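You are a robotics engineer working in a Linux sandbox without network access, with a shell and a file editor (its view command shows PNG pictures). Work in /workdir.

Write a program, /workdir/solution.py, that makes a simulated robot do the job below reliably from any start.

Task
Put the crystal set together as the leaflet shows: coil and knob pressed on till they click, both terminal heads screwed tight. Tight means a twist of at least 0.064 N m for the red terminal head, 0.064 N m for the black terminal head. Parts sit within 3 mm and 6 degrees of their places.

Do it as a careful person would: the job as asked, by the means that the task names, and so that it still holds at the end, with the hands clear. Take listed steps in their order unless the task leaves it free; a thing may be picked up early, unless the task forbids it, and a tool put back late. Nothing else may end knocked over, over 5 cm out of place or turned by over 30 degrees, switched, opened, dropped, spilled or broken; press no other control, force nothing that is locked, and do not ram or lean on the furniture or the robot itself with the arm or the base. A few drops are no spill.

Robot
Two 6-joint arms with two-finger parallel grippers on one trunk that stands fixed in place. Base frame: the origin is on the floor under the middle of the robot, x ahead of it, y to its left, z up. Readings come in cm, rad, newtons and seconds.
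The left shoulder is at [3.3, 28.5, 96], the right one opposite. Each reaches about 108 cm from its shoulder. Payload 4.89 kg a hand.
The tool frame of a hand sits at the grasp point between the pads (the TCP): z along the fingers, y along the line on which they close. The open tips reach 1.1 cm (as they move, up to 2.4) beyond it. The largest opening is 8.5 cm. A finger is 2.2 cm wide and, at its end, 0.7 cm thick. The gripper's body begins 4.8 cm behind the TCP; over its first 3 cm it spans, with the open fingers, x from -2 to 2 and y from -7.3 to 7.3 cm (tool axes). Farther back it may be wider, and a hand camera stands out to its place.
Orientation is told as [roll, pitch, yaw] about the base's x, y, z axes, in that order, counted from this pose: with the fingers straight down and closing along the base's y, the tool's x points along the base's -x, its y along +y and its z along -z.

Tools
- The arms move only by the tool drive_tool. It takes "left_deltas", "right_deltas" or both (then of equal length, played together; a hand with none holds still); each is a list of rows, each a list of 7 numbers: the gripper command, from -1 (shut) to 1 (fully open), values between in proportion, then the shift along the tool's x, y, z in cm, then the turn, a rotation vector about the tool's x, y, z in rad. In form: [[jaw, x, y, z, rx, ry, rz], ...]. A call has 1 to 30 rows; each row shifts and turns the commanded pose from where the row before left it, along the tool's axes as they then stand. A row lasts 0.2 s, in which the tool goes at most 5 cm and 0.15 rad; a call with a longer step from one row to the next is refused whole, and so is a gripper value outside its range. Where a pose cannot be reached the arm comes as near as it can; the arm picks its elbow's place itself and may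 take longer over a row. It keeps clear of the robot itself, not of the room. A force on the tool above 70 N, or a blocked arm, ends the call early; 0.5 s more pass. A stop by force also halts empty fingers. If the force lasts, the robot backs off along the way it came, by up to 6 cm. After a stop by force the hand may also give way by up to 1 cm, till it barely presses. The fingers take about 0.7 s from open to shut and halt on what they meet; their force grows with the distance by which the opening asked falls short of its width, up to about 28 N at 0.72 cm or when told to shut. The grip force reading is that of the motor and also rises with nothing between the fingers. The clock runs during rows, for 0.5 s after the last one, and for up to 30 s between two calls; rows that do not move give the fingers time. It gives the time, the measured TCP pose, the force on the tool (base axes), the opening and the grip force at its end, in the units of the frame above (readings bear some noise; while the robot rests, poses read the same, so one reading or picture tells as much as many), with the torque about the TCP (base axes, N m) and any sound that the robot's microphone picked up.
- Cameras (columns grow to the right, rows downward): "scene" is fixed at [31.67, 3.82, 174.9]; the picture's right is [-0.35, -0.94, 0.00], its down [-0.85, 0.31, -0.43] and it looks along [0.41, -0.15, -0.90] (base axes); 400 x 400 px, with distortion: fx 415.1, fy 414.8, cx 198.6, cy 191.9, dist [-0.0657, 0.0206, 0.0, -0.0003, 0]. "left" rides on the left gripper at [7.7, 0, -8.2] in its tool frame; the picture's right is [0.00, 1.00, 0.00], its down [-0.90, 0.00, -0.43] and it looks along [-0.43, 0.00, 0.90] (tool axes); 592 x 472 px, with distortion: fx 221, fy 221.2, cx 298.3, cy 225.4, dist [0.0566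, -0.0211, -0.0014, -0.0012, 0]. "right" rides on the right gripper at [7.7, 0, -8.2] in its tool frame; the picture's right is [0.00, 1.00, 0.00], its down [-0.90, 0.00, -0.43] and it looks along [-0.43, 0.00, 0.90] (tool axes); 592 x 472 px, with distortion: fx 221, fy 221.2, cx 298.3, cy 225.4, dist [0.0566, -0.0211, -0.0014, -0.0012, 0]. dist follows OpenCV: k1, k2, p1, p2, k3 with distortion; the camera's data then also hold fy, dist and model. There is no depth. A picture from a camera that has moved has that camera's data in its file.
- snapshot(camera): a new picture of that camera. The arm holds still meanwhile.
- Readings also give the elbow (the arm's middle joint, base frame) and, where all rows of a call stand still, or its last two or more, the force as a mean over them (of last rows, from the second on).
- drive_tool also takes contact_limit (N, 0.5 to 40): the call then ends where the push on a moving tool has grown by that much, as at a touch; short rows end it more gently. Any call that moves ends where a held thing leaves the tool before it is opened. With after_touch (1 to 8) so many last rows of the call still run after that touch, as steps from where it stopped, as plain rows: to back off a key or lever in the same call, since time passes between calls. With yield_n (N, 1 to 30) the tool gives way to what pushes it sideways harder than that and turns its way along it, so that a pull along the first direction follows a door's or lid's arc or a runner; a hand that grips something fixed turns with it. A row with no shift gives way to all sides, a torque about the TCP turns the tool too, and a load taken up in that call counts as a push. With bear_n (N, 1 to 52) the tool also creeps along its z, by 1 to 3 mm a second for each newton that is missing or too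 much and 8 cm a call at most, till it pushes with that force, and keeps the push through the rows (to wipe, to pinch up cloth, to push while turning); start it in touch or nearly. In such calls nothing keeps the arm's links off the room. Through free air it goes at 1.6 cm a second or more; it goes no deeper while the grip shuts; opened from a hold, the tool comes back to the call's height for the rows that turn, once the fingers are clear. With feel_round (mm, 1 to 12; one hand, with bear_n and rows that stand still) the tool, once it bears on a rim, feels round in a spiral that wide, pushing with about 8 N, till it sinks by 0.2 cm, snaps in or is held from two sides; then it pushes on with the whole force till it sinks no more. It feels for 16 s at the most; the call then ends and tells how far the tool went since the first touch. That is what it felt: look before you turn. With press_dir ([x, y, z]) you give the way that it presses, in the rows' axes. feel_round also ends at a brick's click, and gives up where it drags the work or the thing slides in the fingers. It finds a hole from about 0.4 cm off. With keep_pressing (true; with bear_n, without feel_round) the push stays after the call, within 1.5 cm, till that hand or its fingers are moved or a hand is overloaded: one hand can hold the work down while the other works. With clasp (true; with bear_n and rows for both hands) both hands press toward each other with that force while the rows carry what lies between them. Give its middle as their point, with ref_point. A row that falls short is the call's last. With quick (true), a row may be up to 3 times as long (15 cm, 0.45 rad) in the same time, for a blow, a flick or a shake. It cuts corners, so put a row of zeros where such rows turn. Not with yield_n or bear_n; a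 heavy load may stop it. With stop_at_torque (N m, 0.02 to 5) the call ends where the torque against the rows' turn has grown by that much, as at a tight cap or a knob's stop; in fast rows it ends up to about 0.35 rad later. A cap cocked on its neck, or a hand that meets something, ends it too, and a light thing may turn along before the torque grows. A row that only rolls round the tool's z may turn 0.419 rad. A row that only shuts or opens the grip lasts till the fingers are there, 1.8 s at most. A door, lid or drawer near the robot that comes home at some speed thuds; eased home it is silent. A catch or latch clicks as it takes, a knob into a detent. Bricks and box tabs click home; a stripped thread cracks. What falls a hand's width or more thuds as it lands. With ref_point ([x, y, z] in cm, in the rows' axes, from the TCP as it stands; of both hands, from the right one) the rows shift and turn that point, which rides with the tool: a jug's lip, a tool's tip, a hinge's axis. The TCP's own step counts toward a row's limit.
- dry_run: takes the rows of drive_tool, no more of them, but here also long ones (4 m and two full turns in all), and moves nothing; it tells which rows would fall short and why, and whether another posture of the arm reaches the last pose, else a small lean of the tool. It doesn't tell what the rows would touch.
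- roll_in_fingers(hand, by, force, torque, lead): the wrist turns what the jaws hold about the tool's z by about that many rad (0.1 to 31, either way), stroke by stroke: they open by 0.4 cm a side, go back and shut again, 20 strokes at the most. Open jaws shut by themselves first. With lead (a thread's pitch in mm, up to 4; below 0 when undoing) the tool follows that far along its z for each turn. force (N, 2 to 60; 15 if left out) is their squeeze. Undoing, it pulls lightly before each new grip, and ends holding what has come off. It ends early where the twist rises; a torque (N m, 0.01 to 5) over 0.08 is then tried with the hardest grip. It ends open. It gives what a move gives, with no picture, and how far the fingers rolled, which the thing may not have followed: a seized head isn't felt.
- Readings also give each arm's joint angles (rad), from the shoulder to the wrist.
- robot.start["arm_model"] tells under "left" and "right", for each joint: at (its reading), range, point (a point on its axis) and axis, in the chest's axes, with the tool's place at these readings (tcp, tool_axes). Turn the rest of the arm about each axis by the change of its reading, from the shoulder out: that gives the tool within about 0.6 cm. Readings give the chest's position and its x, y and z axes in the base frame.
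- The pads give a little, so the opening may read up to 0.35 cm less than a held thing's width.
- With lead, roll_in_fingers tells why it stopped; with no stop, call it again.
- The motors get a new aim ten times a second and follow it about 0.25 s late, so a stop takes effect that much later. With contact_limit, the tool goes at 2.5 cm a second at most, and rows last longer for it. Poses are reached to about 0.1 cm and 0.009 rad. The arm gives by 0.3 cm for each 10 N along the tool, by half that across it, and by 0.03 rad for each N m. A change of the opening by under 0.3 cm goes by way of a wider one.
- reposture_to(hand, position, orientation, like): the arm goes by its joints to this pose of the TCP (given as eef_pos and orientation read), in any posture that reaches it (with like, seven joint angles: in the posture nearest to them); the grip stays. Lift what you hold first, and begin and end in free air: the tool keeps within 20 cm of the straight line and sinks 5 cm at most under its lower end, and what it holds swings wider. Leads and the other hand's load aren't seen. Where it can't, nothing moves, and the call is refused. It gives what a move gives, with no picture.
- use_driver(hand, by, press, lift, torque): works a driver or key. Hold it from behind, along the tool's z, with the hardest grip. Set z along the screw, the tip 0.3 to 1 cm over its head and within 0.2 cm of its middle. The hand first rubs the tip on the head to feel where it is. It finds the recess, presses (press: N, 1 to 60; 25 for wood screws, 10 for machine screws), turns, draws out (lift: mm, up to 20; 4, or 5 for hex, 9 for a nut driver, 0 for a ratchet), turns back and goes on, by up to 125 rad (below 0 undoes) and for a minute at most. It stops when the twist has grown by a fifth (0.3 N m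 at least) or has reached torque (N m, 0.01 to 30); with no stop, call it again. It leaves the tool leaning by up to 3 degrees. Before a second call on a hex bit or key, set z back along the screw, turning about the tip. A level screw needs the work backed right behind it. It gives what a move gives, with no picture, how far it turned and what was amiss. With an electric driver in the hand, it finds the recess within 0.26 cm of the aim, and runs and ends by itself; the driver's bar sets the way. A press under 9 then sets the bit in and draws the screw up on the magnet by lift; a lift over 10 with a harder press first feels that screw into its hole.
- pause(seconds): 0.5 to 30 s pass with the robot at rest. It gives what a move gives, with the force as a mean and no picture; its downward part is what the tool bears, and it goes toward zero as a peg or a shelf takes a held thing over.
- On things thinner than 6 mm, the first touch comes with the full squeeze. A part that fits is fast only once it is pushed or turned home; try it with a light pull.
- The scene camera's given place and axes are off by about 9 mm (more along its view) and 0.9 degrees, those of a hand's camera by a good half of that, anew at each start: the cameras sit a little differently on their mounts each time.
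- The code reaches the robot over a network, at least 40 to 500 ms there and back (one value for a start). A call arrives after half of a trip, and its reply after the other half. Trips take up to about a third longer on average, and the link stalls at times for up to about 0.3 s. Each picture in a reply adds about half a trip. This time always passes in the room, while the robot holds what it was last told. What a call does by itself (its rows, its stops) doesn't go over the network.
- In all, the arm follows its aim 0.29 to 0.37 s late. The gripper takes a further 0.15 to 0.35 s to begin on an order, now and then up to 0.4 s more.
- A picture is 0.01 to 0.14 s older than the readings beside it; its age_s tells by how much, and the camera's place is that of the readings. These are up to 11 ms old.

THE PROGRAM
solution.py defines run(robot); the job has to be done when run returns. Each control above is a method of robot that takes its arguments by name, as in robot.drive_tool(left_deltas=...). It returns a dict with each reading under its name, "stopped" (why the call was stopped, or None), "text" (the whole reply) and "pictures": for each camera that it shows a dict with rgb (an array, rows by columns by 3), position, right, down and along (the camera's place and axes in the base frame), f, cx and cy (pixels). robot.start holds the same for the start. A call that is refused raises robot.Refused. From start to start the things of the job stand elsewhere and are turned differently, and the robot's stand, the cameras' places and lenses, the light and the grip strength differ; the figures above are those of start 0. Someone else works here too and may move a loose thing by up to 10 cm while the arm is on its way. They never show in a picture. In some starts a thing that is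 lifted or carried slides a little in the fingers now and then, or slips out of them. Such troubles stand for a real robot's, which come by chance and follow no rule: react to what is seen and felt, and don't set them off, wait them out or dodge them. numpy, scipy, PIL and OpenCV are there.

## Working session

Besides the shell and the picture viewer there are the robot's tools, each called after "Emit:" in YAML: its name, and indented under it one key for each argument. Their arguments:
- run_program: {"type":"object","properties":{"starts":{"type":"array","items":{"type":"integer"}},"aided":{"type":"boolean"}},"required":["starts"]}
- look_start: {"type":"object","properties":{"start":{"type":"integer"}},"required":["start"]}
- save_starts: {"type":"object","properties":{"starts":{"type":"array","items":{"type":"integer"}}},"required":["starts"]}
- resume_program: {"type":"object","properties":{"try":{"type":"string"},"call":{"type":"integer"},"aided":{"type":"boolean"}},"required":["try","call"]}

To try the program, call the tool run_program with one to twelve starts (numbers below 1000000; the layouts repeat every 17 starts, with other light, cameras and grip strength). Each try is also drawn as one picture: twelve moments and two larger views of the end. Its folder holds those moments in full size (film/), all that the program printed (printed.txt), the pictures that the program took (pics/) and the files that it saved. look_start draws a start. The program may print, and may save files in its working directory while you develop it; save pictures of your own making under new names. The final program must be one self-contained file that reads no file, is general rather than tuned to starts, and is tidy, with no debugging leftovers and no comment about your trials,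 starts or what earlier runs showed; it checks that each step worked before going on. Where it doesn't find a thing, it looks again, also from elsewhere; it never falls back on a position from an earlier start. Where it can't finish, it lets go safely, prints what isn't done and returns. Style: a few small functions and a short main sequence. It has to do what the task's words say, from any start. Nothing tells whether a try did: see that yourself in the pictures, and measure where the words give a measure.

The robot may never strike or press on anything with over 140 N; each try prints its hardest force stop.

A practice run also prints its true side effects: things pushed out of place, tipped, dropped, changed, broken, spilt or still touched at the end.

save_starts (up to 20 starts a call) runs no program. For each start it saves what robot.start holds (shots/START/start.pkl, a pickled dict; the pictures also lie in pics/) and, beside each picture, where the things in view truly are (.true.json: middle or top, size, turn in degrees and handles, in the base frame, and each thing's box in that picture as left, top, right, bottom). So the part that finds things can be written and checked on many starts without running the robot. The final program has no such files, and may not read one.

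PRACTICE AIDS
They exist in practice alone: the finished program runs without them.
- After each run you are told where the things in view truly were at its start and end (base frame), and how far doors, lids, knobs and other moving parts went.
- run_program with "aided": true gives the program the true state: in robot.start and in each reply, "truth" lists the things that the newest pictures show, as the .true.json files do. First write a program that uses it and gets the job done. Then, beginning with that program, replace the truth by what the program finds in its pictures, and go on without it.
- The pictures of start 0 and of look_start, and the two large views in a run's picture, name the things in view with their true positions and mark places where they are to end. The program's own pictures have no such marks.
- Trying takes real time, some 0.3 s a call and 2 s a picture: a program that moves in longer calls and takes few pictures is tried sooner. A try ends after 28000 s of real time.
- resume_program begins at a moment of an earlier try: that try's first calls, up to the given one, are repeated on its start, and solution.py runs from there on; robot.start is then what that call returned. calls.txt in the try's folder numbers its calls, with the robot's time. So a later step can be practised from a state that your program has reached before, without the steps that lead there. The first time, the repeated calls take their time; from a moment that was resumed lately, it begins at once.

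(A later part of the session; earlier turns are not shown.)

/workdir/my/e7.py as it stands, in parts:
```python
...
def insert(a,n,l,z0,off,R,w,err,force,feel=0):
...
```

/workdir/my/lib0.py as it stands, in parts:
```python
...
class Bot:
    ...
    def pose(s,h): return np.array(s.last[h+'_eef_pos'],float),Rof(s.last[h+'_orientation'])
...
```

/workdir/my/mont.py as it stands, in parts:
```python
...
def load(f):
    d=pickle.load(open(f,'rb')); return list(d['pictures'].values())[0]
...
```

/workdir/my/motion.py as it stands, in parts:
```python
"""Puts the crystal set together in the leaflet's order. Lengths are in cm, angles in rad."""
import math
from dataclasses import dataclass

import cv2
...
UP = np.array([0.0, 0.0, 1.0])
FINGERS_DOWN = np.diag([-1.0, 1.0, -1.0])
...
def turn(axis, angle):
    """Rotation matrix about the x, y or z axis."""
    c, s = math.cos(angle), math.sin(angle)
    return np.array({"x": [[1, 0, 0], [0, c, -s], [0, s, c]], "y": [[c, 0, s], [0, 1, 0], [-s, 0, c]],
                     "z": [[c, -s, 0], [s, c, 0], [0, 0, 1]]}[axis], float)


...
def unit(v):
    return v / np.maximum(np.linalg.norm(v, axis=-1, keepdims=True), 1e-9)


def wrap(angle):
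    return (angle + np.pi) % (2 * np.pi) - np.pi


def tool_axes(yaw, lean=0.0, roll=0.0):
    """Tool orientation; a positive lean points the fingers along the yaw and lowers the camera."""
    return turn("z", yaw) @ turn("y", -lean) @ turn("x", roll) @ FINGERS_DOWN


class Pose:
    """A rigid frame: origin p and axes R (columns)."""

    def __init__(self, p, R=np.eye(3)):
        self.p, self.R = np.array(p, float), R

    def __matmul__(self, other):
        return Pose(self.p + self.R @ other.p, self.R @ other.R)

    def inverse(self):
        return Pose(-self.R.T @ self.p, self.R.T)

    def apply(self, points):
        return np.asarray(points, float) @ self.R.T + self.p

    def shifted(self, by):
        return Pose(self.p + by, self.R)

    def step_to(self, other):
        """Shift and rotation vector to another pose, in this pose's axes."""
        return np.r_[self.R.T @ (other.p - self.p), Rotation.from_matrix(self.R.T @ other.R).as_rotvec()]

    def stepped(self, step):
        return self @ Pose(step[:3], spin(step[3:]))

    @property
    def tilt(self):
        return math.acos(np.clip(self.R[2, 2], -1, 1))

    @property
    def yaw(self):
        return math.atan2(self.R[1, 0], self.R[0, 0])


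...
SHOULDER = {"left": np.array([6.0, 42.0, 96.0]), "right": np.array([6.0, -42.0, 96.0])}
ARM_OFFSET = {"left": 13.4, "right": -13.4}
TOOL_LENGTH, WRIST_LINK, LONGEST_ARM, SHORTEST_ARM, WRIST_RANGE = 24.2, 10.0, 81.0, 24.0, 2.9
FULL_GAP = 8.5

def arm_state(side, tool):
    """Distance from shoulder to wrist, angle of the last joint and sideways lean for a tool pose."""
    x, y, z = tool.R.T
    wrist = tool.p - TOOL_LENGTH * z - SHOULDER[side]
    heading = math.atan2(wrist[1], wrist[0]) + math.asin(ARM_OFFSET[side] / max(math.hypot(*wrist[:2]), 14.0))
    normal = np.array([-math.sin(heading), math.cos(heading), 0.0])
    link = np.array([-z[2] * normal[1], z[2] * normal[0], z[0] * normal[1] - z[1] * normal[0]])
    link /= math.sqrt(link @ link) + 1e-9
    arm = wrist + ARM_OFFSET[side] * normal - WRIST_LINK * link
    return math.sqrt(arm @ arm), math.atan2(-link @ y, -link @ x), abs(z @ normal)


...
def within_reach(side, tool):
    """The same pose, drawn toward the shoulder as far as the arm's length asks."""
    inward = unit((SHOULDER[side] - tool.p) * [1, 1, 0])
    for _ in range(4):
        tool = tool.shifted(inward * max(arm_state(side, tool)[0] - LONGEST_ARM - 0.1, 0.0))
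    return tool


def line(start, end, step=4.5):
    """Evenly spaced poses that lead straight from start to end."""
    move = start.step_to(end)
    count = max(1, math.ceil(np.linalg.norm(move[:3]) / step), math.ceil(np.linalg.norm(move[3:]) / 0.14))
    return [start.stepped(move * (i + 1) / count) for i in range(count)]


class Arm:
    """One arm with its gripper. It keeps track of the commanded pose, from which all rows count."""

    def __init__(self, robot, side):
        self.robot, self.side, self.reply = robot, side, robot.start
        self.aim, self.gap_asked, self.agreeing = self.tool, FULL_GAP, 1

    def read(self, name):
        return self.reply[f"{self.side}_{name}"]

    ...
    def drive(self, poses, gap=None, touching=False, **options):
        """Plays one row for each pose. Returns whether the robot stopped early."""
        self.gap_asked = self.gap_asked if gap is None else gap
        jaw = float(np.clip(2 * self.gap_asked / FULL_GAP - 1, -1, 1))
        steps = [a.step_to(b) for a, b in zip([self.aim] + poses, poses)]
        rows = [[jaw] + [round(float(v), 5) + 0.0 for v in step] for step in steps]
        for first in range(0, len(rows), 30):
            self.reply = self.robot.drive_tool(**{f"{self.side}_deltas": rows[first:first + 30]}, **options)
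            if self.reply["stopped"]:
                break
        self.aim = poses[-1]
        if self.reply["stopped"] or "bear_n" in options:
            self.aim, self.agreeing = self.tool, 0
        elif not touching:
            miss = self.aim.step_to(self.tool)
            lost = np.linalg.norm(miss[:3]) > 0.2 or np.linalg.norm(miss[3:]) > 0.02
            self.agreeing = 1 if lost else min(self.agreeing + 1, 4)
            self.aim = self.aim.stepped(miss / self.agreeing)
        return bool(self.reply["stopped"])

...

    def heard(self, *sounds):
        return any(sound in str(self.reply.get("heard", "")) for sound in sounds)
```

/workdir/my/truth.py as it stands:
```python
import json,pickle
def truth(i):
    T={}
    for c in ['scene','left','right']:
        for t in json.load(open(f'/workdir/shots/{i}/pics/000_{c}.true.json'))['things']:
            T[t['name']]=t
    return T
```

```bash
cd /workdir && python3 - <<'E'
import re
s=open('my/motion.py').read()
s=s.replace('''    def heard(self, *sounds):
        return any(sound in str(self.reply.get("heard", "")) for sound in sounds)''','''    @property
    def clicks(self):
        heard = " ".join(row for row in self.reply["text"].splitlines() if row.startswith("heard"))
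        return heard.count("snap") + heard.count("click")''')
s=s.replace('''class Pose:
    """A rigid frame''','''def tool_angles(R):
    """Yaw, lean and roll of a tool orientation."""
    M = R @ FINGERS_DOWN
    return np.array([math.atan2(M[1, 0], M[0, 0]), math.asin(np.clip(M[2, 0], -1, 1)), math.atan2(M[2, 1], M[2, 2])])


class Pose:
    """A rigid frame''')
s=s.replace('''class Arm:
''','''def sweep(side, start, end, step=4.0):
    """Like line, but the wrist turns the way round that its joint allows and all stays within reach."""
    first = tool_angles(start.R)
    change = tool_angles(end.R) - first
    wrist_turn = arm_state(side, start)[1] - arm_state(side, end)[1]
    change[0] = wrist_turn + wrap(change[0] - wrist_turn)
    count = max(1, math.ceil(np.linalg.norm(end.p - start.p) / step), math.ceil(np.linalg.norm(change) / 0.13))
    shares = np.arange(1, count + 1) / count
    poses = [within_reach(side, Pose(start.p + (end.p - start.p) * s, tool_axes(*(first + change * s)))) for s in shares]
    return [pose for a, b in zip([start] + poses, poses) for pose in line(a, b, step + 0.5)]


class Arm:
''')
open('my/motion.py','w').write(s)
E
cat > my/cam.py <<'E'


# ---------------------------------------------------------------- pictures

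TABLE_Z, BOARD_Z, BOARD_HALF = 74.0, 75.1, np.array([28.0, 16.5])
HAND_CAMERA = Pose([7.7, 0.0, -8.2], turn("y", -0.444) @ turn("z", np.pi / 2))


def tip_length(gap):
    """How far the finger tips reach beyond the TCP."""
    return math.sqrt(5.7 ** 2 - (gap / 2 - 0.6) ** 2) - 3.27


class View:
    """A picture with its camera. All views of a camera share one correction of how it is mounted."""

    def __init__(self, picture, mount, gap=None):
        self.image = cv2.GaussianBlur(picture["rgb"].astype(np.float32), (0, 0), 0.5)
        axes = np.array([picture["right"], picture["down"], picture["along"]]).T
        self.given = Pose(picture["position"], Rotation.from_matrix(axes).as_matrix())
        self.focus = np.array([picture["f"], picture.get("fy", picture["f"])])
        self.middle = np.array([picture["cx"], picture["cy"]])
        self.distortion = picture.get("dist", np.zeros(5))
        self.mount, self.gap = mount, gap

    @property
    def camera(self):
        return self.given.stepped(self.mount)

    @property
    def tool(self):
        return self.given @ HAND_CAMERA.inverse()

    def project(self, points):
        """Pixels of points in the base frame; those far outside the view get pixels outside the picture."""
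        q = self.camera.inverse().apply(points)
        x, y = np.moveaxis(np.clip(q[..., :2] / np.maximum(q[..., 2:], 1e-3), -1.5, 1.5), -1, 0)
        k1, k2, p1, p2, k3 = self.distortion
        r2 = x * x + y * y
        gain = np.where(q[..., 2] > 0, 1 + r2 * (k1 + r2 * (k2 + r2 * k3)), 1e3)
        bent = [x * gain + 2 * p1 * x * y + p2 * (r2 + 2 * x * x), y * gain + p1 * (r2 + 2 * y * y) + 2 * p2 * x * y]
        return np.stack(bent, -1) * self.focus + self.middle

    def shows(self, pixels):
        """Which pixels lie in the picture and not on the hand's own fingers."""
        column, row = pixels[..., 0], pixels[..., 1]
        height, width = self.image.shape[:2]
        inside = (column > 2) & (column < width - 3) & (row > 2) & (row < height - 3)
        if self.gap is None:
            return inside
        tip, half = tip_length(self.gap), self.gap / 2
        corners = [[1.1, -half, tip], [1.1, half, tip], [-1.1, -half, tip], [-1.1, half, tip]]
        near_left, near_right, far_left, far_right = self.project(self.tool.apply(corners))
        between = (column > far_left[0] + 3) & (column < far_right[0] - 3) & (row < 390)
        return inside & (between | (row < min(near_left[1], near_right[1]) - 4))

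    def colours(self, pixels):
        flat = pixels.reshape(-1, pixels.shape[-2], 2).astype(np.float32)
        return cv2.remap(self.image, flat, None, cv2.INTER_LINEAR).reshape(*pixels.shape[:-1], 3)


def grid(xs, ys, z):
    x, y = np.meshgrid(xs, ys)
    return np.stack([x, y, np.full_like(x, z, float)], -1)


def hsv(colours):
    """Hue in degrees, saturation and value from 0 to 1."""
    flat = (np.asarray(colours, np.float32) / 255).reshape(1, -1, 3)
    return np.moveaxis(cv2.cvtColor(flat, cv2.COLOR_RGB2HSV).reshape(np.shape(colours)), -1, 0)


def is_board(colours):
    hue, saturation, value = hsv(colours)
    return (hue > 135) & (hue < 192) & (saturation > 0.25) & (value > 0.12)


def best_overlay(evidence, points, template, yaws):
    """The place and turn at which a template (a function of its own x and y) gathers the most evidence."""
    cell = np.linalg.norm(points[0, 1] - points[0, 0])
    reach = np.arange(-35, 36) * cell
    best = (-np.inf, None)
    for yaw in yaws:
        local = grid(reach, reach, 0) @ turn("z", yaw)
        kernel = template(local[..., 0], local[..., 1]).astype(np.float32)
        match = cv2.filter2D(evidence.astype(np.float32), -1, kernel, borderType=cv2.BORDER_CONSTANT)
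        if match.max() > best[0]:
            best = (match.max(), Pose(points.reshape(-1, 3)[match.argmax()] * [1, 1, 0], turn("z", yaw)))
    return best


def find_board(views):
    """The green board's frame, with y pointing away from the robot; None if too little of it shows."""
    points = grid(np.arange(10.0, 130.0), np.arange(-90.0, 90.0), BOARD_Z)
    evidence = np.zeros(points.shape[:2])
    for view in views:
        pixels = view.project(points)
        evidence += view.shows(pixels) * is_board(view.colours(pixels))
    outline = lambda x, y: (abs(x) < BOARD_HALF[0]) & (abs(y) < BOARD_HALF[1])
    area, board = best_overlay(evidence.clip(0, 1), points, outline, np.arange(0, np.pi, 0.035))
    if area < 0.45 * 4 * BOARD_HALF.prod():
        return None
    return board if board.R[:, 1] @ board.p > 0 else Pose(board.p, board.R @ turn("z", np.pi))
E
cat > /tmp/t.py <<'E'
import sys,pickle,time; sys.path.insert(0,'my')
exec(open('my/motion.py').read()+open('my/cam.py').read())
from truth import truth
import os
print(HAND_CAMERA.R.T)
for i in sorted(map(int,os.listdir('shots'))):
    d=pickle.load(open(f'shots/{i}/start.pkl','rb'))
    V=[View(p,np.zeros(6),None if c=='scene' else 8.5) for c,p in d['pictures'].items()]
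    t=time.time(); b=find_board(V); t=time.time()-t
    T=truth(i); c=T.get('green ring coil'); k=T.get('whisker cap')
    print(i,np.round(b.inverse().apply(c['centre'])[:2],1),np.round(b.inverse().apply(k['centre'])[:2],1),round(math.degrees(b.yaw)-c['yaw'],1),round(t,2),end=' | ')
print(V[1].tool.p,V[1].tool.R.round(3),d['left_eef_pos'],d['right_eef_pos'])
E
python3 /tmp/t.py
```

```text
[[ 5.52952934e-17  1.00000000e+00  2.63026611e-17]
 [-9.03040672e-01  6.12323400e-17 -4.29555055e-01]
 [-4.29555055e-01  0.00000000e+00  9.03040672e-01]]
0 [17.9  6.4] [-17.1   4.7] -1.6 1.05 | 1 [17.3  5.7] [-17.7   4.4] -0.6 1.06 | 2 [18.2  4.7] [-16.7   3.2] -0.6 0.98 | 3 [18.7  5.7] [-16.3   4.3] -0.6 0.86 | 4 [17.4  7.1] [-17.6   5.6] -0.6 0.93 | 5 [18.7  5.1] [-16.3   3.6] -0.6 1.14 | 6 [17.3  6.4] [-17.7   5. ] -0.6 0.98 | 7 [17.4  5.1] [-17.6   3.7] -0.6 0.9 | 8 [17.3  6.1] [-17.8   5.2] 0.4 0.88 | 9 [18.   6.4] [-17.1   4.6] -0.6 1.1 | 10 [17.9  5.6] [-17.1   4.6] 0.2 1.07 | 11 [17.8  5. ] [-17.2   3.7] -0.6 1.03 | 12 [18.  5.] [-16.9   3.6] -0.6 1.11 | 13 [18.7  5.7] [-16.3   4.3] -0.6 1.01 | 14 [18.3  4.3] [-16.6   3.9] 1.4 1.03 | 15 [18.   5.8] [-17.    4.3] -0.6 0.93 | 16 [17.1  4.4] [-17.9   3.5] 0.4 1.04 | 17 [17.2  5.7] [-17.8   4. ] -1.6 1.04 | 18 [17.3  5.7] [-17.7   4.4] -0.6 1.1 | 22 [17.3  5.1] [-17.7   3.6] -0.6 0.97 | 26 [17.5  6.4] [-17.6   5.9] 1.4 0.97 | 27 [18.1  4. ] [-16.9   4.2] 2.2 0.87 | 29 [17.5  5.1] [-17.5   4.9] 1.4 1.18 | 32 [18.7  5.1] [-16.3   3.6] -0.6 1.19 | 39 [17.3  6.5] [-17.7   5. ] -0.6 1.2 | 43 [18.2  4.3] [-16.9   3.8] 1.4 1.22 | 44 [18.9  5.6] [-16.1   4.6] 0.2 1.02 | 46 [16.6  5. ] [-18.4   3.5] -0.6 0.86 | 49 [17.3  5.1] [-17.7   3.6] -0.6 0.94 | 1000 [17.4  5.6] [-17.5   4. ] -0.6 0.88 | 1001 [18.   5.8] [-17.    4.3] -0.6 0.9 | [ 60.20670822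 -13.79373626 103.92631586] [[-1.     0.001  0.001]
 [ 0.001  1.    -0.001]
 [-0.001 -0.001 -1.   ]] [65.34, 33.15, 101.67] [60.25, -13.81, 103.96]
```

```bash
cd /workdir && python3 - <<'E'
s=open('my/motion.py').read()
a=s.index('def arm_state'); b=s.index('def line(')
s=s[:a]+'''Posture = namedtuple("Posture", "length wrist_angle sideways housings")


def posture(side, tool):
    """How the arm stands for a tool pose: stretch, angle of the last joint, sideways lean and the wrist's housings."""
    x, y, z = tool.R.T
    wrist = tool.p - TOOL_LENGTH * z - SHOULDER[side]
    heading = math.atan2(wrist[1], wrist[0]) + math.asin(ARM_OFFSET[side] / max(math.hypot(*wrist[:2]), 14.0))
    normal = np.array([-math.sin(heading), math.cos(heading), 0.0])
    link = np.array([-z[2] * normal[1], z[2] * normal[0], z[0] * normal[1] - z[1] * normal[0]])
    link /= math.sqrt(link @ link) + 1e-9
    arm = wrist + ARM_OFFSET[side] * normal - WRIST_LINK * link
    housings = SHOULDER[side] + np.array([wrist, wrist - WRIST_LINK * link, arm])
    return Posture(math.sqrt(arm @ arm), math.atan2(-link @ y, -link @ x), abs(z @ normal), housings)


def reaches(side, tool):
    arm = posture(side, tool)
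    return SHORTEST_ARM < arm.length < LONGEST_ARM and abs(arm.wrist_angle) < WRIST_RANGE and arm.sideways < 0.85


def within_reach(side, tool):
    """The same pose, drawn toward the shoulder as far as the arm's length asks."""
    inward = unit((SHOULDER[side] - tool.p) * [1, 1, 0])
    for _ in range(4):
        excess = posture(side, tool).length - LONGEST_ARM
        if excess < 0.1:
            break
        tool = tool.shifted(inward * excess)
    return tool


'''+s[b:]
s=s.replace('arm_state(side, start)[1] - arm_state(side, end)[1]','posture(side, start).wrist_angle - posture(side, end).wrist_angle')
s=s.replace('import math\n','import math\nfrom collections import namedtuple\n')
open('my/motion.py','w').write(s)
E
cat > my/room.py <<'E'


# ---------------------------------------------------------------- keeping clear

def block(frame, x, y, half_x, half_y, top, radius=0.0):
    """An upright box with rounded corners that reaches down to the floor."""
    return [*frame.apply([x, y, 0])[:2], frame.yaw, half_x, half_y, top, radius]


def surroundings(board):
    """Table and board, and room left for whatever stands behind the board and at its ends."""
    blocks = [block(board, 0, 0, 90, 90, TABLE_Z), block(board, 0, 0, *BOARD_HALF, BOARD_Z)]
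    blocks += [block(board, 0, y + 30, 90, 30, top) for y, top in ((18.5, 80), (22, 87), (26, 94), (30, 101))]
    return blocks + [block(board, x, 10, 30, 33, top) for x, top in ((-59.7, 79.5), (-66, 90), (59.2, 79))]


def distances(points, blocks):
    """Distance of each point (rows) from each block (columns)."""
    x, y, yaw, half_x, half_y, top, radius = np.transpose(blocks)
    dx, dy, dz = points[:, :1] - x, points[:, 1:2] - y, points[:, 2:] - top
    u = abs(dx * np.cos(yaw) + dy * np.sin(yaw)) - half_x
    v = abs(dy * np.cos(yaw) - dx * np.sin(yaw)) - half_y
    beside = np.hypot(u.clip(0), v.clip(0)) + np.maximum(u, v).clip(None, 0) - radius
    return np.hypot(beside.clip(0), dz.clip(0)) + np.maximum(beside, dz).clip(None, 0)


@lru_cache
def hand_shape(gap):
    """Points on the gripper and its camera in tool axes, each with the room that it must keep."""
    tip, half = tip_length(gap), gap / 2
    points = [(x, half + y, tip - z, 0.05) for x in (-1.1, 0, 1.1) for y, z in ((0, 0), (0.7, 0), (1.35, 0.7), (0, 2), (1.35, 2))]
    points += [(x, y, z, 0.4) for x in (-1.4, 1.4) for y, z in ((half + 1.4, tip - 3.8), (half + 3.3, tip - 4.2))]
    points += [(x, y, z, 0.5) for x in (-2, 2) for y, z in ((0, -4.8), (3, -4.8), (7.4, -6.5), (7.4, -9))]
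    points += [(x, y, z, 0.8) for y in (0, 2) for x, z in ((6.7, -8.9), (8.6, -8.1), (10.2, -10.8), (-3.2, -8), (-5.6, -8))]
    points += [(0, 0, z, 4.7) for z in (-12, -16, -20)]
    points = np.array(points)
    return np.vstack([points, points * [1, -1, 1, 1]])


def clearances(side, tool, gap, blocks, load=()):
    """The room that hand, wrist and load (points in tool axes) have to spare at each block."""
    shape = hand_shape(gap)
    points = np.vstack([tool.apply(np.vstack([shape[:, :3], *load])), posture(side, tool).housings])
    margins = np.r_[shape[:, 3], np.zeros(len(load)), 7, 7, 7]
    return (distances(points, blocks) - margins[:, None]).min(0)


def crowding(side, tool, gap, blocks):
    """A cost that grows as the hand comes near things; infinite where it would touch or cannot reach."""
    if not reaches(side, tool):
        return np.inf
    room = clearances(side, tool, gap, blocks)
    return np.inf if room.min() < 0 else np.exp(-room / 0.5).sum()


def route(side, start, goal, gap, blocks, load=()):
    """Poses that lead up, across and down, no higher than needed."""
    for level in np.arange(min(start.p[2], goal.p[2]), 112, 1.5):
        ends = [within_reach(side, pose.shifted(UP * max(level - pose.p[2], 0))) for pose in (start, goal)]
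        across = sweep(side, *ends, step=1.5)
        if all(clearances(side, pose, gap, blocks, load).min() > 1.5 for pose in [ends[0]] + across):
            break
    legs = zip([start] + ends, ends + [goal])
    return [pose for a, b in legs if np.abs(a.step_to(b)).max() > 1e-4 for pose in sweep(side, a, b)] + [goal]


def viewpoint(side, target, yaw, distance, blocks):
    """A tool pose from which the hand's camera sees the target, from near that yaw and distance."""
    options = []
    for turned, lean in product(np.arange(-3, 3.1, 0.3), np.arange(-0.45, 0.65, 0.15)):
        R = tool_axes(yaw + turned, lean)
        wanted = Pose(target - R @ (HAND_CAMERA.p + distance * unit(np.array([-0.3, 0, 1]))), R)
        tool = within_reach(side, wanted.shifted(UP * 0))
        if abs(posture(side, tool).wrist_angle) < WRIST_RANGE and clearances(side, tool, FULL_GAP, blocks).min() > 1.5:
            options.append((abs(turned) + 1.5 * abs(lean) + 0.2 * np.linalg.norm(tool.p - wanted.p), tool))
    return min(options, key=lambda option: option[0])[1] if options else None
E
sed -i 's/^from dataclasses import dataclass/from dataclasses import dataclass\nfrom functools import lru_cache\nfrom itertools import product/' my/motion.py
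sed -i 's/wanted.shifted(UP \* 0)/wanted/' my/room.py
cat > my/e8.py <<'E'

import pickle
def run(robot):
    arms={s:Arm(robot,s) for s in('left','right')}
    V=[View(p,np.zeros(6),None if c=='scene' else 8.5) for c,p in robot.start['pictures'].items()]
    board=find_board(V); log=[]; T={t['name']:t for t in robot.start['truth']}
    def blocks():
        B=surroundings(board)+[block(board,0,0,28,16,81.5),block(board,17.5,5,4,2,84.5)]
        return B
    def shot(c,tag):
        r=robot.snapshot(camera=c); p=dict(r['pictures'][c]); p['png']=cv2.imencode('.png',p.pop('rgb'))[1].tobytes()
        T.update({t['name']:t for t in r['truth']})
        log.append(dict(cam=c,tag=tag,pic=p,truth=dict(T),t=arms[c].reply['time_s'] if c in arms else 0))
    def move(a,goal):
        st=a.drive(route(a.side,a.aim,goal,8.5,blocks()))
        e=goal.step_to(a.tool)
        if st or np.abs(e[:3]).max()>.2: print('MISS',a.side,goal.p,np.round(e,2),a.reply['stopped'])
    def look(a,target,yaw,d,tag):
        g=viewpoint(a.side,np.array(target,float),yaw,d,blocks())
        if g is None: print('no view',tag); return
        move(a,g); shot(a.side,tag)
    park=lambda a: move(a,Pose([35,52 if a.side=='left' else -52,112],tool_axes(0)))
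    L,R=arms['left'],arms['right']
    park(L); park(R); shot('scene','scene')
    names=['red terminal head','black terminal head','cream skirted knob','crystal cup','glass tube','whisker cap','green ring coil']
    for a in (R,L):
        if a is R:
            for x,y,t in[(18,-11,0.),(0,-11,0),(-18,-11,0),(-18,8,-.8),(0,8,0),(18,8,.8)]:
                look(a,board.apply([x,y,75.1]),board.yaw+np.pi/2+t,26,'survey')
        c=np.array(T['crystal set']['centre']); c[2]=79.6
        h=math.atan2(*(c-SHOULDER[a.side])[1::-1])
        for t in(-1.3,0,1.3): look(a,c,h+t,22,'base')
        for n in names:
            c=np.array(T[n]['centre'])
            if min(SHOULDER,key=lambda s:np.linalg.norm((c-SHOULDER[s])[:2])+(6 if s=='left' else 0))!=a.side: continue
            for t in(-.2,1.3):
                c=np.array(T[n]['centre']); h=math.atan2(*(c-SHOULDER[a.side])[1::-1])
                look(a,c,h+t,19,n)
        park(a)
    pickle.dump(dict(log=log,board=(board.p,board.R)),open('data.pkl','wb'))
    print(a.reply['time_s']); print(' '*1500)
E
cat my/motion.py my/cam.py my/room.py my/e8.py > solution.py && python3 -c "import solution"
```

```text
(no output)
```

Emit:
run_program:
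  starts: [34,35]
  aided: true

```text
start 34: the program ran to its end; ended at 119 s after 62 calls; force stops 0; side effects: none; picture: runs/011_start34/film.png
truly, at the start (base frame, cm): crystal set middle [79.4, 5.5, 78.3], turned 33.0 degrees; crystal cup middle [60.1, 13.5, 76.3], turned -116.0 degrees; glass tube middle [63.1, -14.1, 76.0], turned -86.0 degrees; whisker cap middle [67.4, 13.5, 78.0], turned -44.0 degrees; green ring coil middle [93.1, -10.3, 79.8], turned -44.0 degrees; cream skirted knob middle [87.0, -12.3, 76.1], turned -109.0 degrees; red terminal head middle [52.0, 0.7, 75.9], turned -41.0 degrees; black terminal head middle [61.7, 16.7, 75.9], turned 88.0 degrees; blue t-shirt middle [48.4, 32.6, 78.8]; wash basket middle [47.4, 30.4, 76.5], turned -135.0 degrees; teal job board middle [77.1, -1.6, 75.8], turned -44.0 degrees
truly, at the end (base frame, cm): crystal set middle [79.4, 5.5, 78.3], turned 33.0 degrees; crystal cup middle [60.1, 13.5, 76.3], turned -116.0 degrees; glass tube middle [63.1, -14.1, 76.0], turned -86.0 degrees; whisker cap middle [67.4, 13.5, 78.0], turned -44.0 degrees; green ring coil middle [93.1, -10.3, 79.8], turned -44.0 degrees; cream skirted knob middle [87.0, -12.3, 76.1], turned -109.0 degrees; red terminal head middle [52.0, 0.7, 75.9], turned -41.0 degrees; black terminal head middle [61.7, 16.7, 75.9], turned 88.0 degrees; teal job board middle [77.1, -1.6, 75.8], turned -44.0 degrees; crystal set leaflet middle [101.7, 17.1, 87.3], turned -43.0 degrees; blue t-shirt middle [48.4, 32.6, 78.8]; wash basket middle [47.4, 30.4, 76.5], turned -135.0 degrees; folded blue t-shirt middle [109.4, -34.0, 76.9], turned -44.0 degrees; folded blue t-shirt middle [110.3, -32.4, 74.9],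 turned -46.0 degrees
6.45687417 91.80348342] [-0.37  0.02  0.18 -0.    0.01 -0.  ] None
MISS right [81.88352185  3.7532487  91.80348342] [-0.1   0.25 -0.07  0.   -0.   -0.  ] None
MISS right [80.43110759  4.58531084 92.47217827] [-10.67  -6.66   0.69   0.19  -0.1    2.23] None
MISS right [80.5571763   6.24885387 92.47217827] [  4.89 -13.29   0.73  -0.23  -0.04  -2.73] None
MISS right [ 86.19483132 -12.42287948  86.31420297] [ 2.131e+01  1.390e+01 -6.270e+00  5.800e-01  1.000e-02  2.890e+00] None
MISS right [ 65.26822598 -13.53595726  85.99869942] [-14.46   0.6    0.75   0.34   0.02  -3.04] None
MISS right [ 93.81305178 -10.19292734  90.02122453] [ 2.096e+01  2.220e+00 -4.900e-01  3.100e-01 -1.000e-02  3.110e+00] None
MISS right [ 92.52054472 -11.33990172  90.01420297] [-1.13 19.46  3.12 -0.3   0.2  -1.64] None
MISS right [ 35. -52. 112.] [-3.773e+01  4.107e+01  2.454e+01  7.000e-02 -3.000e-02  2.970e+00] None
MISS left [80.63417282  4.88627646 92.47217827] [-0.06  0.12 -0.24 -0.   -0.   -0.  ] None
118.9

start 35: the program ran to its end; ended at 92 s after 62 calls; force stops 2, the hardest at 85 N; side effects: none; picture: runs/011_start35/film.png
truly, at the start (base frame, cm): crystal set middle [87.8, 15.3, 78.3], turned 129.0 degrees; crystal cup middle [56.9, 6.9, 75.2], turned -150.0 degrees; glass tube middle [58.3, 17.3, 77.1], turned 170.0 degrees; whisker cap middle [71.8, 23.7, 78.0], turned -45.0 degrees; green ring coil middle [97.2, -0.4, 79.8], turned -45.0 degrees; cream skirted knob middle [78.4, -11.7, 76.1], turned -161.0 degrees; red terminal head middle [78.0, 7.8, 75.9], turned 109.0 degrees; black terminal head middle [81.2, 3.5, 75.9], turned 62.0 degrees; blue t-shirt middle [51.9, 43.2, 78.8]; wash basket middle [50.9, 41.0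, 76.5], turned -135.0 degrees
truly, at the end (base frame, cm): crystal set middle [87.8, 15.3, 78.3], turned 129.0 degrees; crystal cup middle [56.9, 6.9, 75.2], turned -150.0 degrees; glass tube middle [58.3, 17.3, 77.1], turned 170.0 degrees; whisker cap middle [71.8, 23.7, 78.0], turned -45.0 degrees; green ring coil middle [97.2, -0.4, 79.8], turned -45.0 degrees; cream skirted knob middle [78.4, -11.7, 76.1], turned -161.0 degrees; red terminal head middle [78.0, 7.8, 75.9], turned 109.0 degrees; black terminal head middle [81.2, 3.5, 75.9], turned 62.0 degrees; teal job board middle [81.3, 8.5, 75.8], turned -45.0 degrees; blue t-shirt middle [51.9, 43.2, 78.8]; wash basket middle [50.9, 41.0, 76.5], turned -135.0 degrees
 None
MISS right [ 35. -52. 112.] [-36.92  47.69  21.37   0.69  -0.25   2.76] None
MISS left [79.79238308  6.45586048 85.89869942] [-0.35  4.77 -2.31 -0.   -0.   -0.58] None
MISS left [79.46756059  9.49281246 85.89869942] [-2.35 -1.9  -1.92 -0.   -0.    0.79] None
MISS left [58.45493219  5.28707284 85.19869942] [-13.24  20.55  -2.64  -0.     0.    -0.87] None
MISS left [58.6188783   8.33694311 85.19869942] [-8.5  -5.39 -1.06 -0.05  0.12  0.11] stopped in row 6 (right hand): the force on the tool passed its limit at 85 N (the readings are from after the stop) (hand on the other arm); the commanded pose is now the measured one
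MISS left [60.09536992 15.95985263 87.09869942] [-7.11  0.65  0.25 -0.01  0.1  -0.77] stopped in row 6 (left hand): the force on the tool passed its limit at 78 N (the readings are from after the stop) (hand on the other arm); the commanded pose is now the measured one
MISS left [59.76378973 18.99607422 87.09869942] [-1.13 -1.82 -0.42  0.02 -0.   -0.05] None
91.4
```

```bash
cd /workdir && head -12 runs/011_start34/printed.txt | cut -c1-250; head -8 runs/011_start35/printed.txt | cut -c1-250; head -40 runs/011_start34/calls.txt | cut -c1-200; python3 - <<'E'
exec(open('my/motion.py').read())
import pickle
d=pickle.load(open('shots/8/start.pkl','rb'))
for yaw in (0,1,2,-1): print(yaw,posture('right',Pose(d['right_eef_pos'],tool_axes(yaw))).wrist_angle)
print(d['right_joint angles'],d['left_joint angles'],posture('left',Pose(d['left_eef_pos'],tool_axes(0))).wrist_angle)
E
```

```text
MISS right [ 80.8835846  -22.40014736  91.80348342] [ 0.09 -0.46  0.24  0.    0.   -0.  ] None
MISS right [55.71429472  3.339061   91.80348342] [ 0.08  0.26 -0.18  0.    0.    0.01] None
MISS right [69.36405794 16.45687417 91.80348342] [-0.37  0.02  0.18 -0.    0.01 -0.  ] None
MISS right [81.88352185  3.7532487  91.80348342] [-0.1   0.25 -0.07  0.   -0.   -0.  ] None
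MISS right [80.43110759  4.58531084 92.47217827] [-10.67  -6.66   0.69   0.19  -0.1    2.23] None
MISS right [80.5571763   6.24885387 92.47217827] [  4.89 -13.29   0.73  -0.23  -0.04  -2.73] None
MISS right [ 86.19483132 -12.42287948  86.31420297] [ 2.131e+01  1.390e+01 -6.270e+00  5.800e-01  1.000e-02  2.890e+00] None
MISS right [ 65.26822598 -13.53595726  85.99869942] [-14.46   0.6    0.75   0.34   0.02  -3.04] None
MISS right [ 93.81305178 -10.19292734  90.02122453] [ 2.096e+01  2.220e+00 -4.900e-01  3.100e-01 -1.000e-02  3.110e+00] None
MISS right [ 92.52054472 -11.33990172  90.01420297] [-1.13 19.46  3.12 -0.3   0.2  -1.64] None
MISS right [ 35. -52. 112.] [-3.773e+01  4.107e+01  2.454e+01  7.000e-02 -3.000e-02  2.970e+00] None
MISS left [80.63417282  4.88627646 92.47217827] [-0.06  0.12 -0.24 -0.   -0.   -0.  ] None
MISS right [82.02714268 17.54633819 91.00214016] [ 8.000e-02 -2.419e+01  4.300e-01  1.330e+00  1.000e-02  2.130e+00] None
MISS right [85.46717227 13.66587984 92.30459085] [ 2.069e+01 -7.940e+00 -4.670e+00 -1.110e+00 -2.000e-02 -2.550e+00] None
MISS right [88.04673669  9.17438709 91.00214016] [11.2  16.1  -7.23 -0.98  0.09 -1.51] None
MISS right [83.30903701  4.25585119 85.89869942] [13.24 -4.85 -4.75 -0.78  0.04 -2.95] None
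MISS right [80.5952296   5.65722064 85.89869942] [ 7.64 10.71 -4.73 -0.45 -0.36 -1.52] None
MISS right [ 80.59733745 -11.26290015  86.09869942] [ 6.73  8.25 -4.5   0.76 -0.13  2.97] None
MISS right [78.11942859 -9.47724769 86.09869942] [-5.71  5.06 -4.48 -0.49 -0.31 -1.68] None
MISS right [94.92858048 -0.92692487 89.77779243] [ 20.14   1.79 -10.61   1.41  -0.13   2.72] None
1 4.0 s drive_tool
2 7.4 s drive_tool
3 7.7 s snapshot
4 12.2 s drive_tool
5 12.6 s snapshot
6 15.0 s drive_tool
7 15.4 s snapshot
8 17.8 s drive_tool
9 18.1 s snapshot
10 21.1 s drive_tool
11 21.4 s snapshot
12 24.3 s drive_tool
13 24.7 s snapshot
14 27.6 s drive_tool
15 27.9 s snapshot
16 32.1 s drive_tool
17 33.3 s drive_tool
18 33.6 s snapshot
19 35.4 s drive_tool
20 35.7 s snapshot
21 39.6 s drive_tool
22 40.0 s snapshot
23 43.7 s drive_tool
24 44.0 s snapshot
25 47.9 s drive_tool
26 48.2 s snapshot
27 51.9 s drive_tool
28 53.1 s drive_tool
29 53.4 s snapshot
30 56.9 s drive_tool
31 57.3 s snapshot
32 60.4 s drive_tool
33 61.6 s drive_tool
34 61.9 s snapshot
35 66.0 s drive_tool
36 66.4 s snapshot
37 70.2 s drive_tool
38 71.4 s drive_tool
39 71.8 s snapshot
40 73.3 s drive_tool
0 0.046061972304409726
1 1.0460619723044098
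2 2.04606197230441
-1 -0.9539380276955902
[-0.045, 0.218, 0.0, 1.511, 1.73, 1.571, -0.045] [-0.073, 0.187, 0.0, 1.552, 1.738, 1.571, -0.073] -0.07444309989951532
```

```bash
cd /workdir && python3 - <<'E'
s=open('my/motion.py').read()
s=s.replace('posture(side, start).wrist_angle - posture(side, end).wrist_angle','posture(side, end).wrist_angle - posture(side, start).wrist_angle')
a=s.index('            miss = self.aim.step_to(self.tool)'); b=s.index('        return bool(self.reply["stopped"])')
s=s[:a]+'''            miss = self.aim.step_to(self.tool)
            self.agreeing = 1 if np.linalg.norm(miss[:3]) > 0.15 else min(self.agreeing + 1, 3)
            self.aim = self.tool if np.linalg.norm(miss[3:]) > 0.015 else self.aim.stepped(miss * [1, 1, 1, 0, 0, 0] / self.agreeing)
'''+s[b:]
open('my/motion.py','w').write(s)
s=open('my/e8.py').read()
s=s.replace("if st or np.abs(e[:3]).max()>.2: print('MISS',a.side,goal.p,np.round(e,2),a.reply['stopped'])","print('miss',a.side,np.round(goal.p),np.round(e,3).tolist(),a.reply['stopped'])\n        assert not st and np.abs(e[:3]).max()<2")
open('my/e8.py','w').write(s)
E
cat my/motion.py my/cam.py my/room.py my/e8.py > solution.py && python3 -c "import solution"
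```

```text
(no output)
```

Emit:
run_program:
  starts: [34,35]
  aided: true

```text
start 34: the program ran to its end; ended at 126 s after 57 calls; force stops 0; side effects: none; picture: runs/012_start34/film.png
truly, at the start (base frame, cm): crystal set middle [79.4, 5.5, 78.3], turned 33.0 degrees; crystal cup middle [60.1, 13.5, 76.3], turned -116.0 degrees; glass tube middle [63.1, -14.1, 76.0], turned -86.0 degrees; whisker cap middle [67.4, 13.5, 78.0], turned -44.0 degrees; green ring coil middle [93.1, -10.3, 79.8], turned -44.0 degrees; cream skirted knob middle [87.0, -12.3, 76.1], turned -109.0 degrees; red terminal head middle [52.0, 0.7, 75.9], turned -41.0 degrees; black terminal head middle [61.7, 16.7, 75.9], turned 88.0 degrees; blue t-shirt middle [48.4, 32.6, 78.8]; wash basket middle [47.4, 30.4, 76.5], turned -135.0 degrees; teal job board middle [77.1, -1.6, 75.8], turned -44.0 degrees
truly, at the end (base frame, cm): crystal set middle [79.4, 5.5, 78.3], turned 33.0 degrees; crystal cup middle [60.1, 13.5, 76.3], turned -116.0 degrees; glass tube middle [63.1, -14.1, 76.0], turned -86.0 degrees; whisker cap middle [67.4, 13.5, 78.0], turned -44.0 degrees; green ring coil middle [93.1, -10.3, 79.8], turned -44.0 degrees; cream skirted knob middle [87.0, -12.3, 76.1], turned -109.0 degrees; red terminal head middle [52.0, 0.7, 75.9], turned -41.0 degrees; black terminal head middle [61.7, 16.7, 75.9], turned 88.0 degrees; blue t-shirt middle [48.4, 32.6, 78.8]; wash basket middle [47.4, 30.4, 76.5], turned -135.0 degrees
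0.149, -0.002, 0.002, -0.001] None
miss right [ 94. -10.  90.] [0.022, 0.056, 0.048, 0.004, 0.005, 0.002] None
miss right [ 93. -11.  90.] [0.016, -0.007, -0.053, 0.0, 0.003, 0.001] None
miss right [ 35. -52. 112.] [-0.16, 0.21, 0.03, 0.0, -0.003, 0.0] None
miss left [79.  4. 92.] [-0.095, 0.02, -0.138, -0.002, -0.002, 0.002] None
miss left [81.  5. 92.] [0.014, 0.131, 0.032, -0.004, -0.001, 0.002] None
miss left [80.  7. 92.] [-0.099, -0.057, 0.032, 0.002, 0.002, 0.003] None
miss left [64. 15. 86.] [-0.011, 0.197, 0.019, 0.0, -0.002, 0.001] None
miss left [63. 18. 86.] [0.244, -0.063, -0.071, 0.0, -0.002, 0.001] None
miss left [62. 12. 86.] [0.02, 0.096, 0.079, -0.004, -0.002, 0.001] None
miss left [62. 15. 86.] [0.033, 0.005, 0.129, -0.002, -0.003, -0.002] None
miss left [69. 12. 88.] [-0.092, 0.053, -0.011, -0.002, 0.003, 0.0] None
miss left [69. 15. 88.] [-0.023, 0.01, 0.029, 0.0, 0.002, -0.001] None
miss left [ 35.  52. 112.] [-0.24, 0.07, -0.03, -0.0, -0.004, -0.001] None
126.3

start 35: the program ran to its end; ended at 116 s after 57 calls; force stops 0; side effects: none; picture: runs/012_start35/film.png
truly, at the start (base frame, cm): crystal set middle [87.8, 15.3, 78.3], turned 129.0 degrees; crystal cup middle [56.9, 6.9, 75.2], turned -150.0 degrees; glass tube middle [58.3, 17.3, 77.1], turned 170.0 degrees; whisker cap middle [71.8, 23.7, 78.0], turned -45.0 degrees; green ring coil middle [97.2, -0.4, 79.8], turned -45.0 degrees; cream skirted knob middle [78.4, -11.7, 76.1], turned -161.0 degrees; red terminal head middle [78.0, 7.8, 75.9], turned 109.0 degrees; black terminal head middle [81.2, 3.5, 75.9], turned 62.0 degrees; blue t-shirt middle [51.9, 43.2, 78.8]; wash basket middle [50.9, 41.0, 76.5], turned -135.0 degrees
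truly, at the end (base frame, cm): crystal set middle [87.8, 15.3, 78.3], turned 129.0 degrees; crystal cup middle [56.9, 6.9, 75.2], turned -150.0 degrees; glass tube middle [58.3, 17.3, 77.1], turned 170.0 degrees; whisker cap middle [71.8, 23.7, 78.0], turned -45.0 degrees; green ring coil middle [97.2, -0.4, 79.8], turned -45.0 degrees; cream skirted knob middle [78.4, -11.7, 76.1], turned -161.0 degrees; red terminal head middle [78.0, 7.8, 75.9], turned 109.0 degrees; black terminal head middle [81.2, 3.5, 75.9], turned 62.0 degrees; blue t-shirt middle [51.9, 43.2, 78.8]; wash basket middle [50.9, 41.0, 76.5], turned -135.0 degrees
-0.049, 0.009, 0.077, -0.0, -0.004, -0.005] None
miss right [ 35. -52. 112.] [0.07, 0.19, 0.03, -0.004, 0.0, 0.0] None
miss left [88. 14. 92.] [-0.032, 0.023, 0.132, 0.004, -0.0, -0.002] None
miss left [89. 15. 92.] [-0.042, 0.032, 0.042, 0.002, -0.0, -0.005] None
miss left [89. 16. 92.] [-0.069, 0.025, -0.008, 0.0, -0.0, -0.006] None
miss left [80.  6. 86.] [-0.074, 0.048, 0.079, -0.002, 0.0, -0.001] None
miss left [79.  9. 86.] [0.014, 0.011, 0.049, -0.002, -0.002, -0.003] None
miss left [58.  5. 85.] [0.048, -0.002, -0.041, -0.002, -0.004, 0.001] None
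miss left [59.  8. 85.] [-0.025, -0.004, -0.061, 0.002, -0.003, 0.0] None
miss left [60. 16. 87.] [0.042, -0.019, -0.001, 0.002, -0.004, 0.003] None
miss left [60. 19. 87.] [-0.0, 0.005, -0.031, 0.004, 0.001, 0.004] None
miss left [74. 23. 88.] [0.009, 0.004, 0.079, 0.002, 0.0, 0.007] None
miss left [73. 26. 88.] [0.001, -0.017, -0.001, 0.002, 0.0, 0.001] None
miss left [ 35.  52. 112.] [-0.07, 0.02, 0.13, 0.0, 0.0, 0.002] None
115.7
```

```bash
cd /workdir && sed -i "s/print('miss',a.side,np.round(goal.p),np.round(e,3).tolist(),a.reply\['stopped'\])/pass/" my/e8.py && cat my/motion.py my/cam.py my/room.py my/e8.py > solution.py && python3 -c "import solution"
```

```text
(no output)
```

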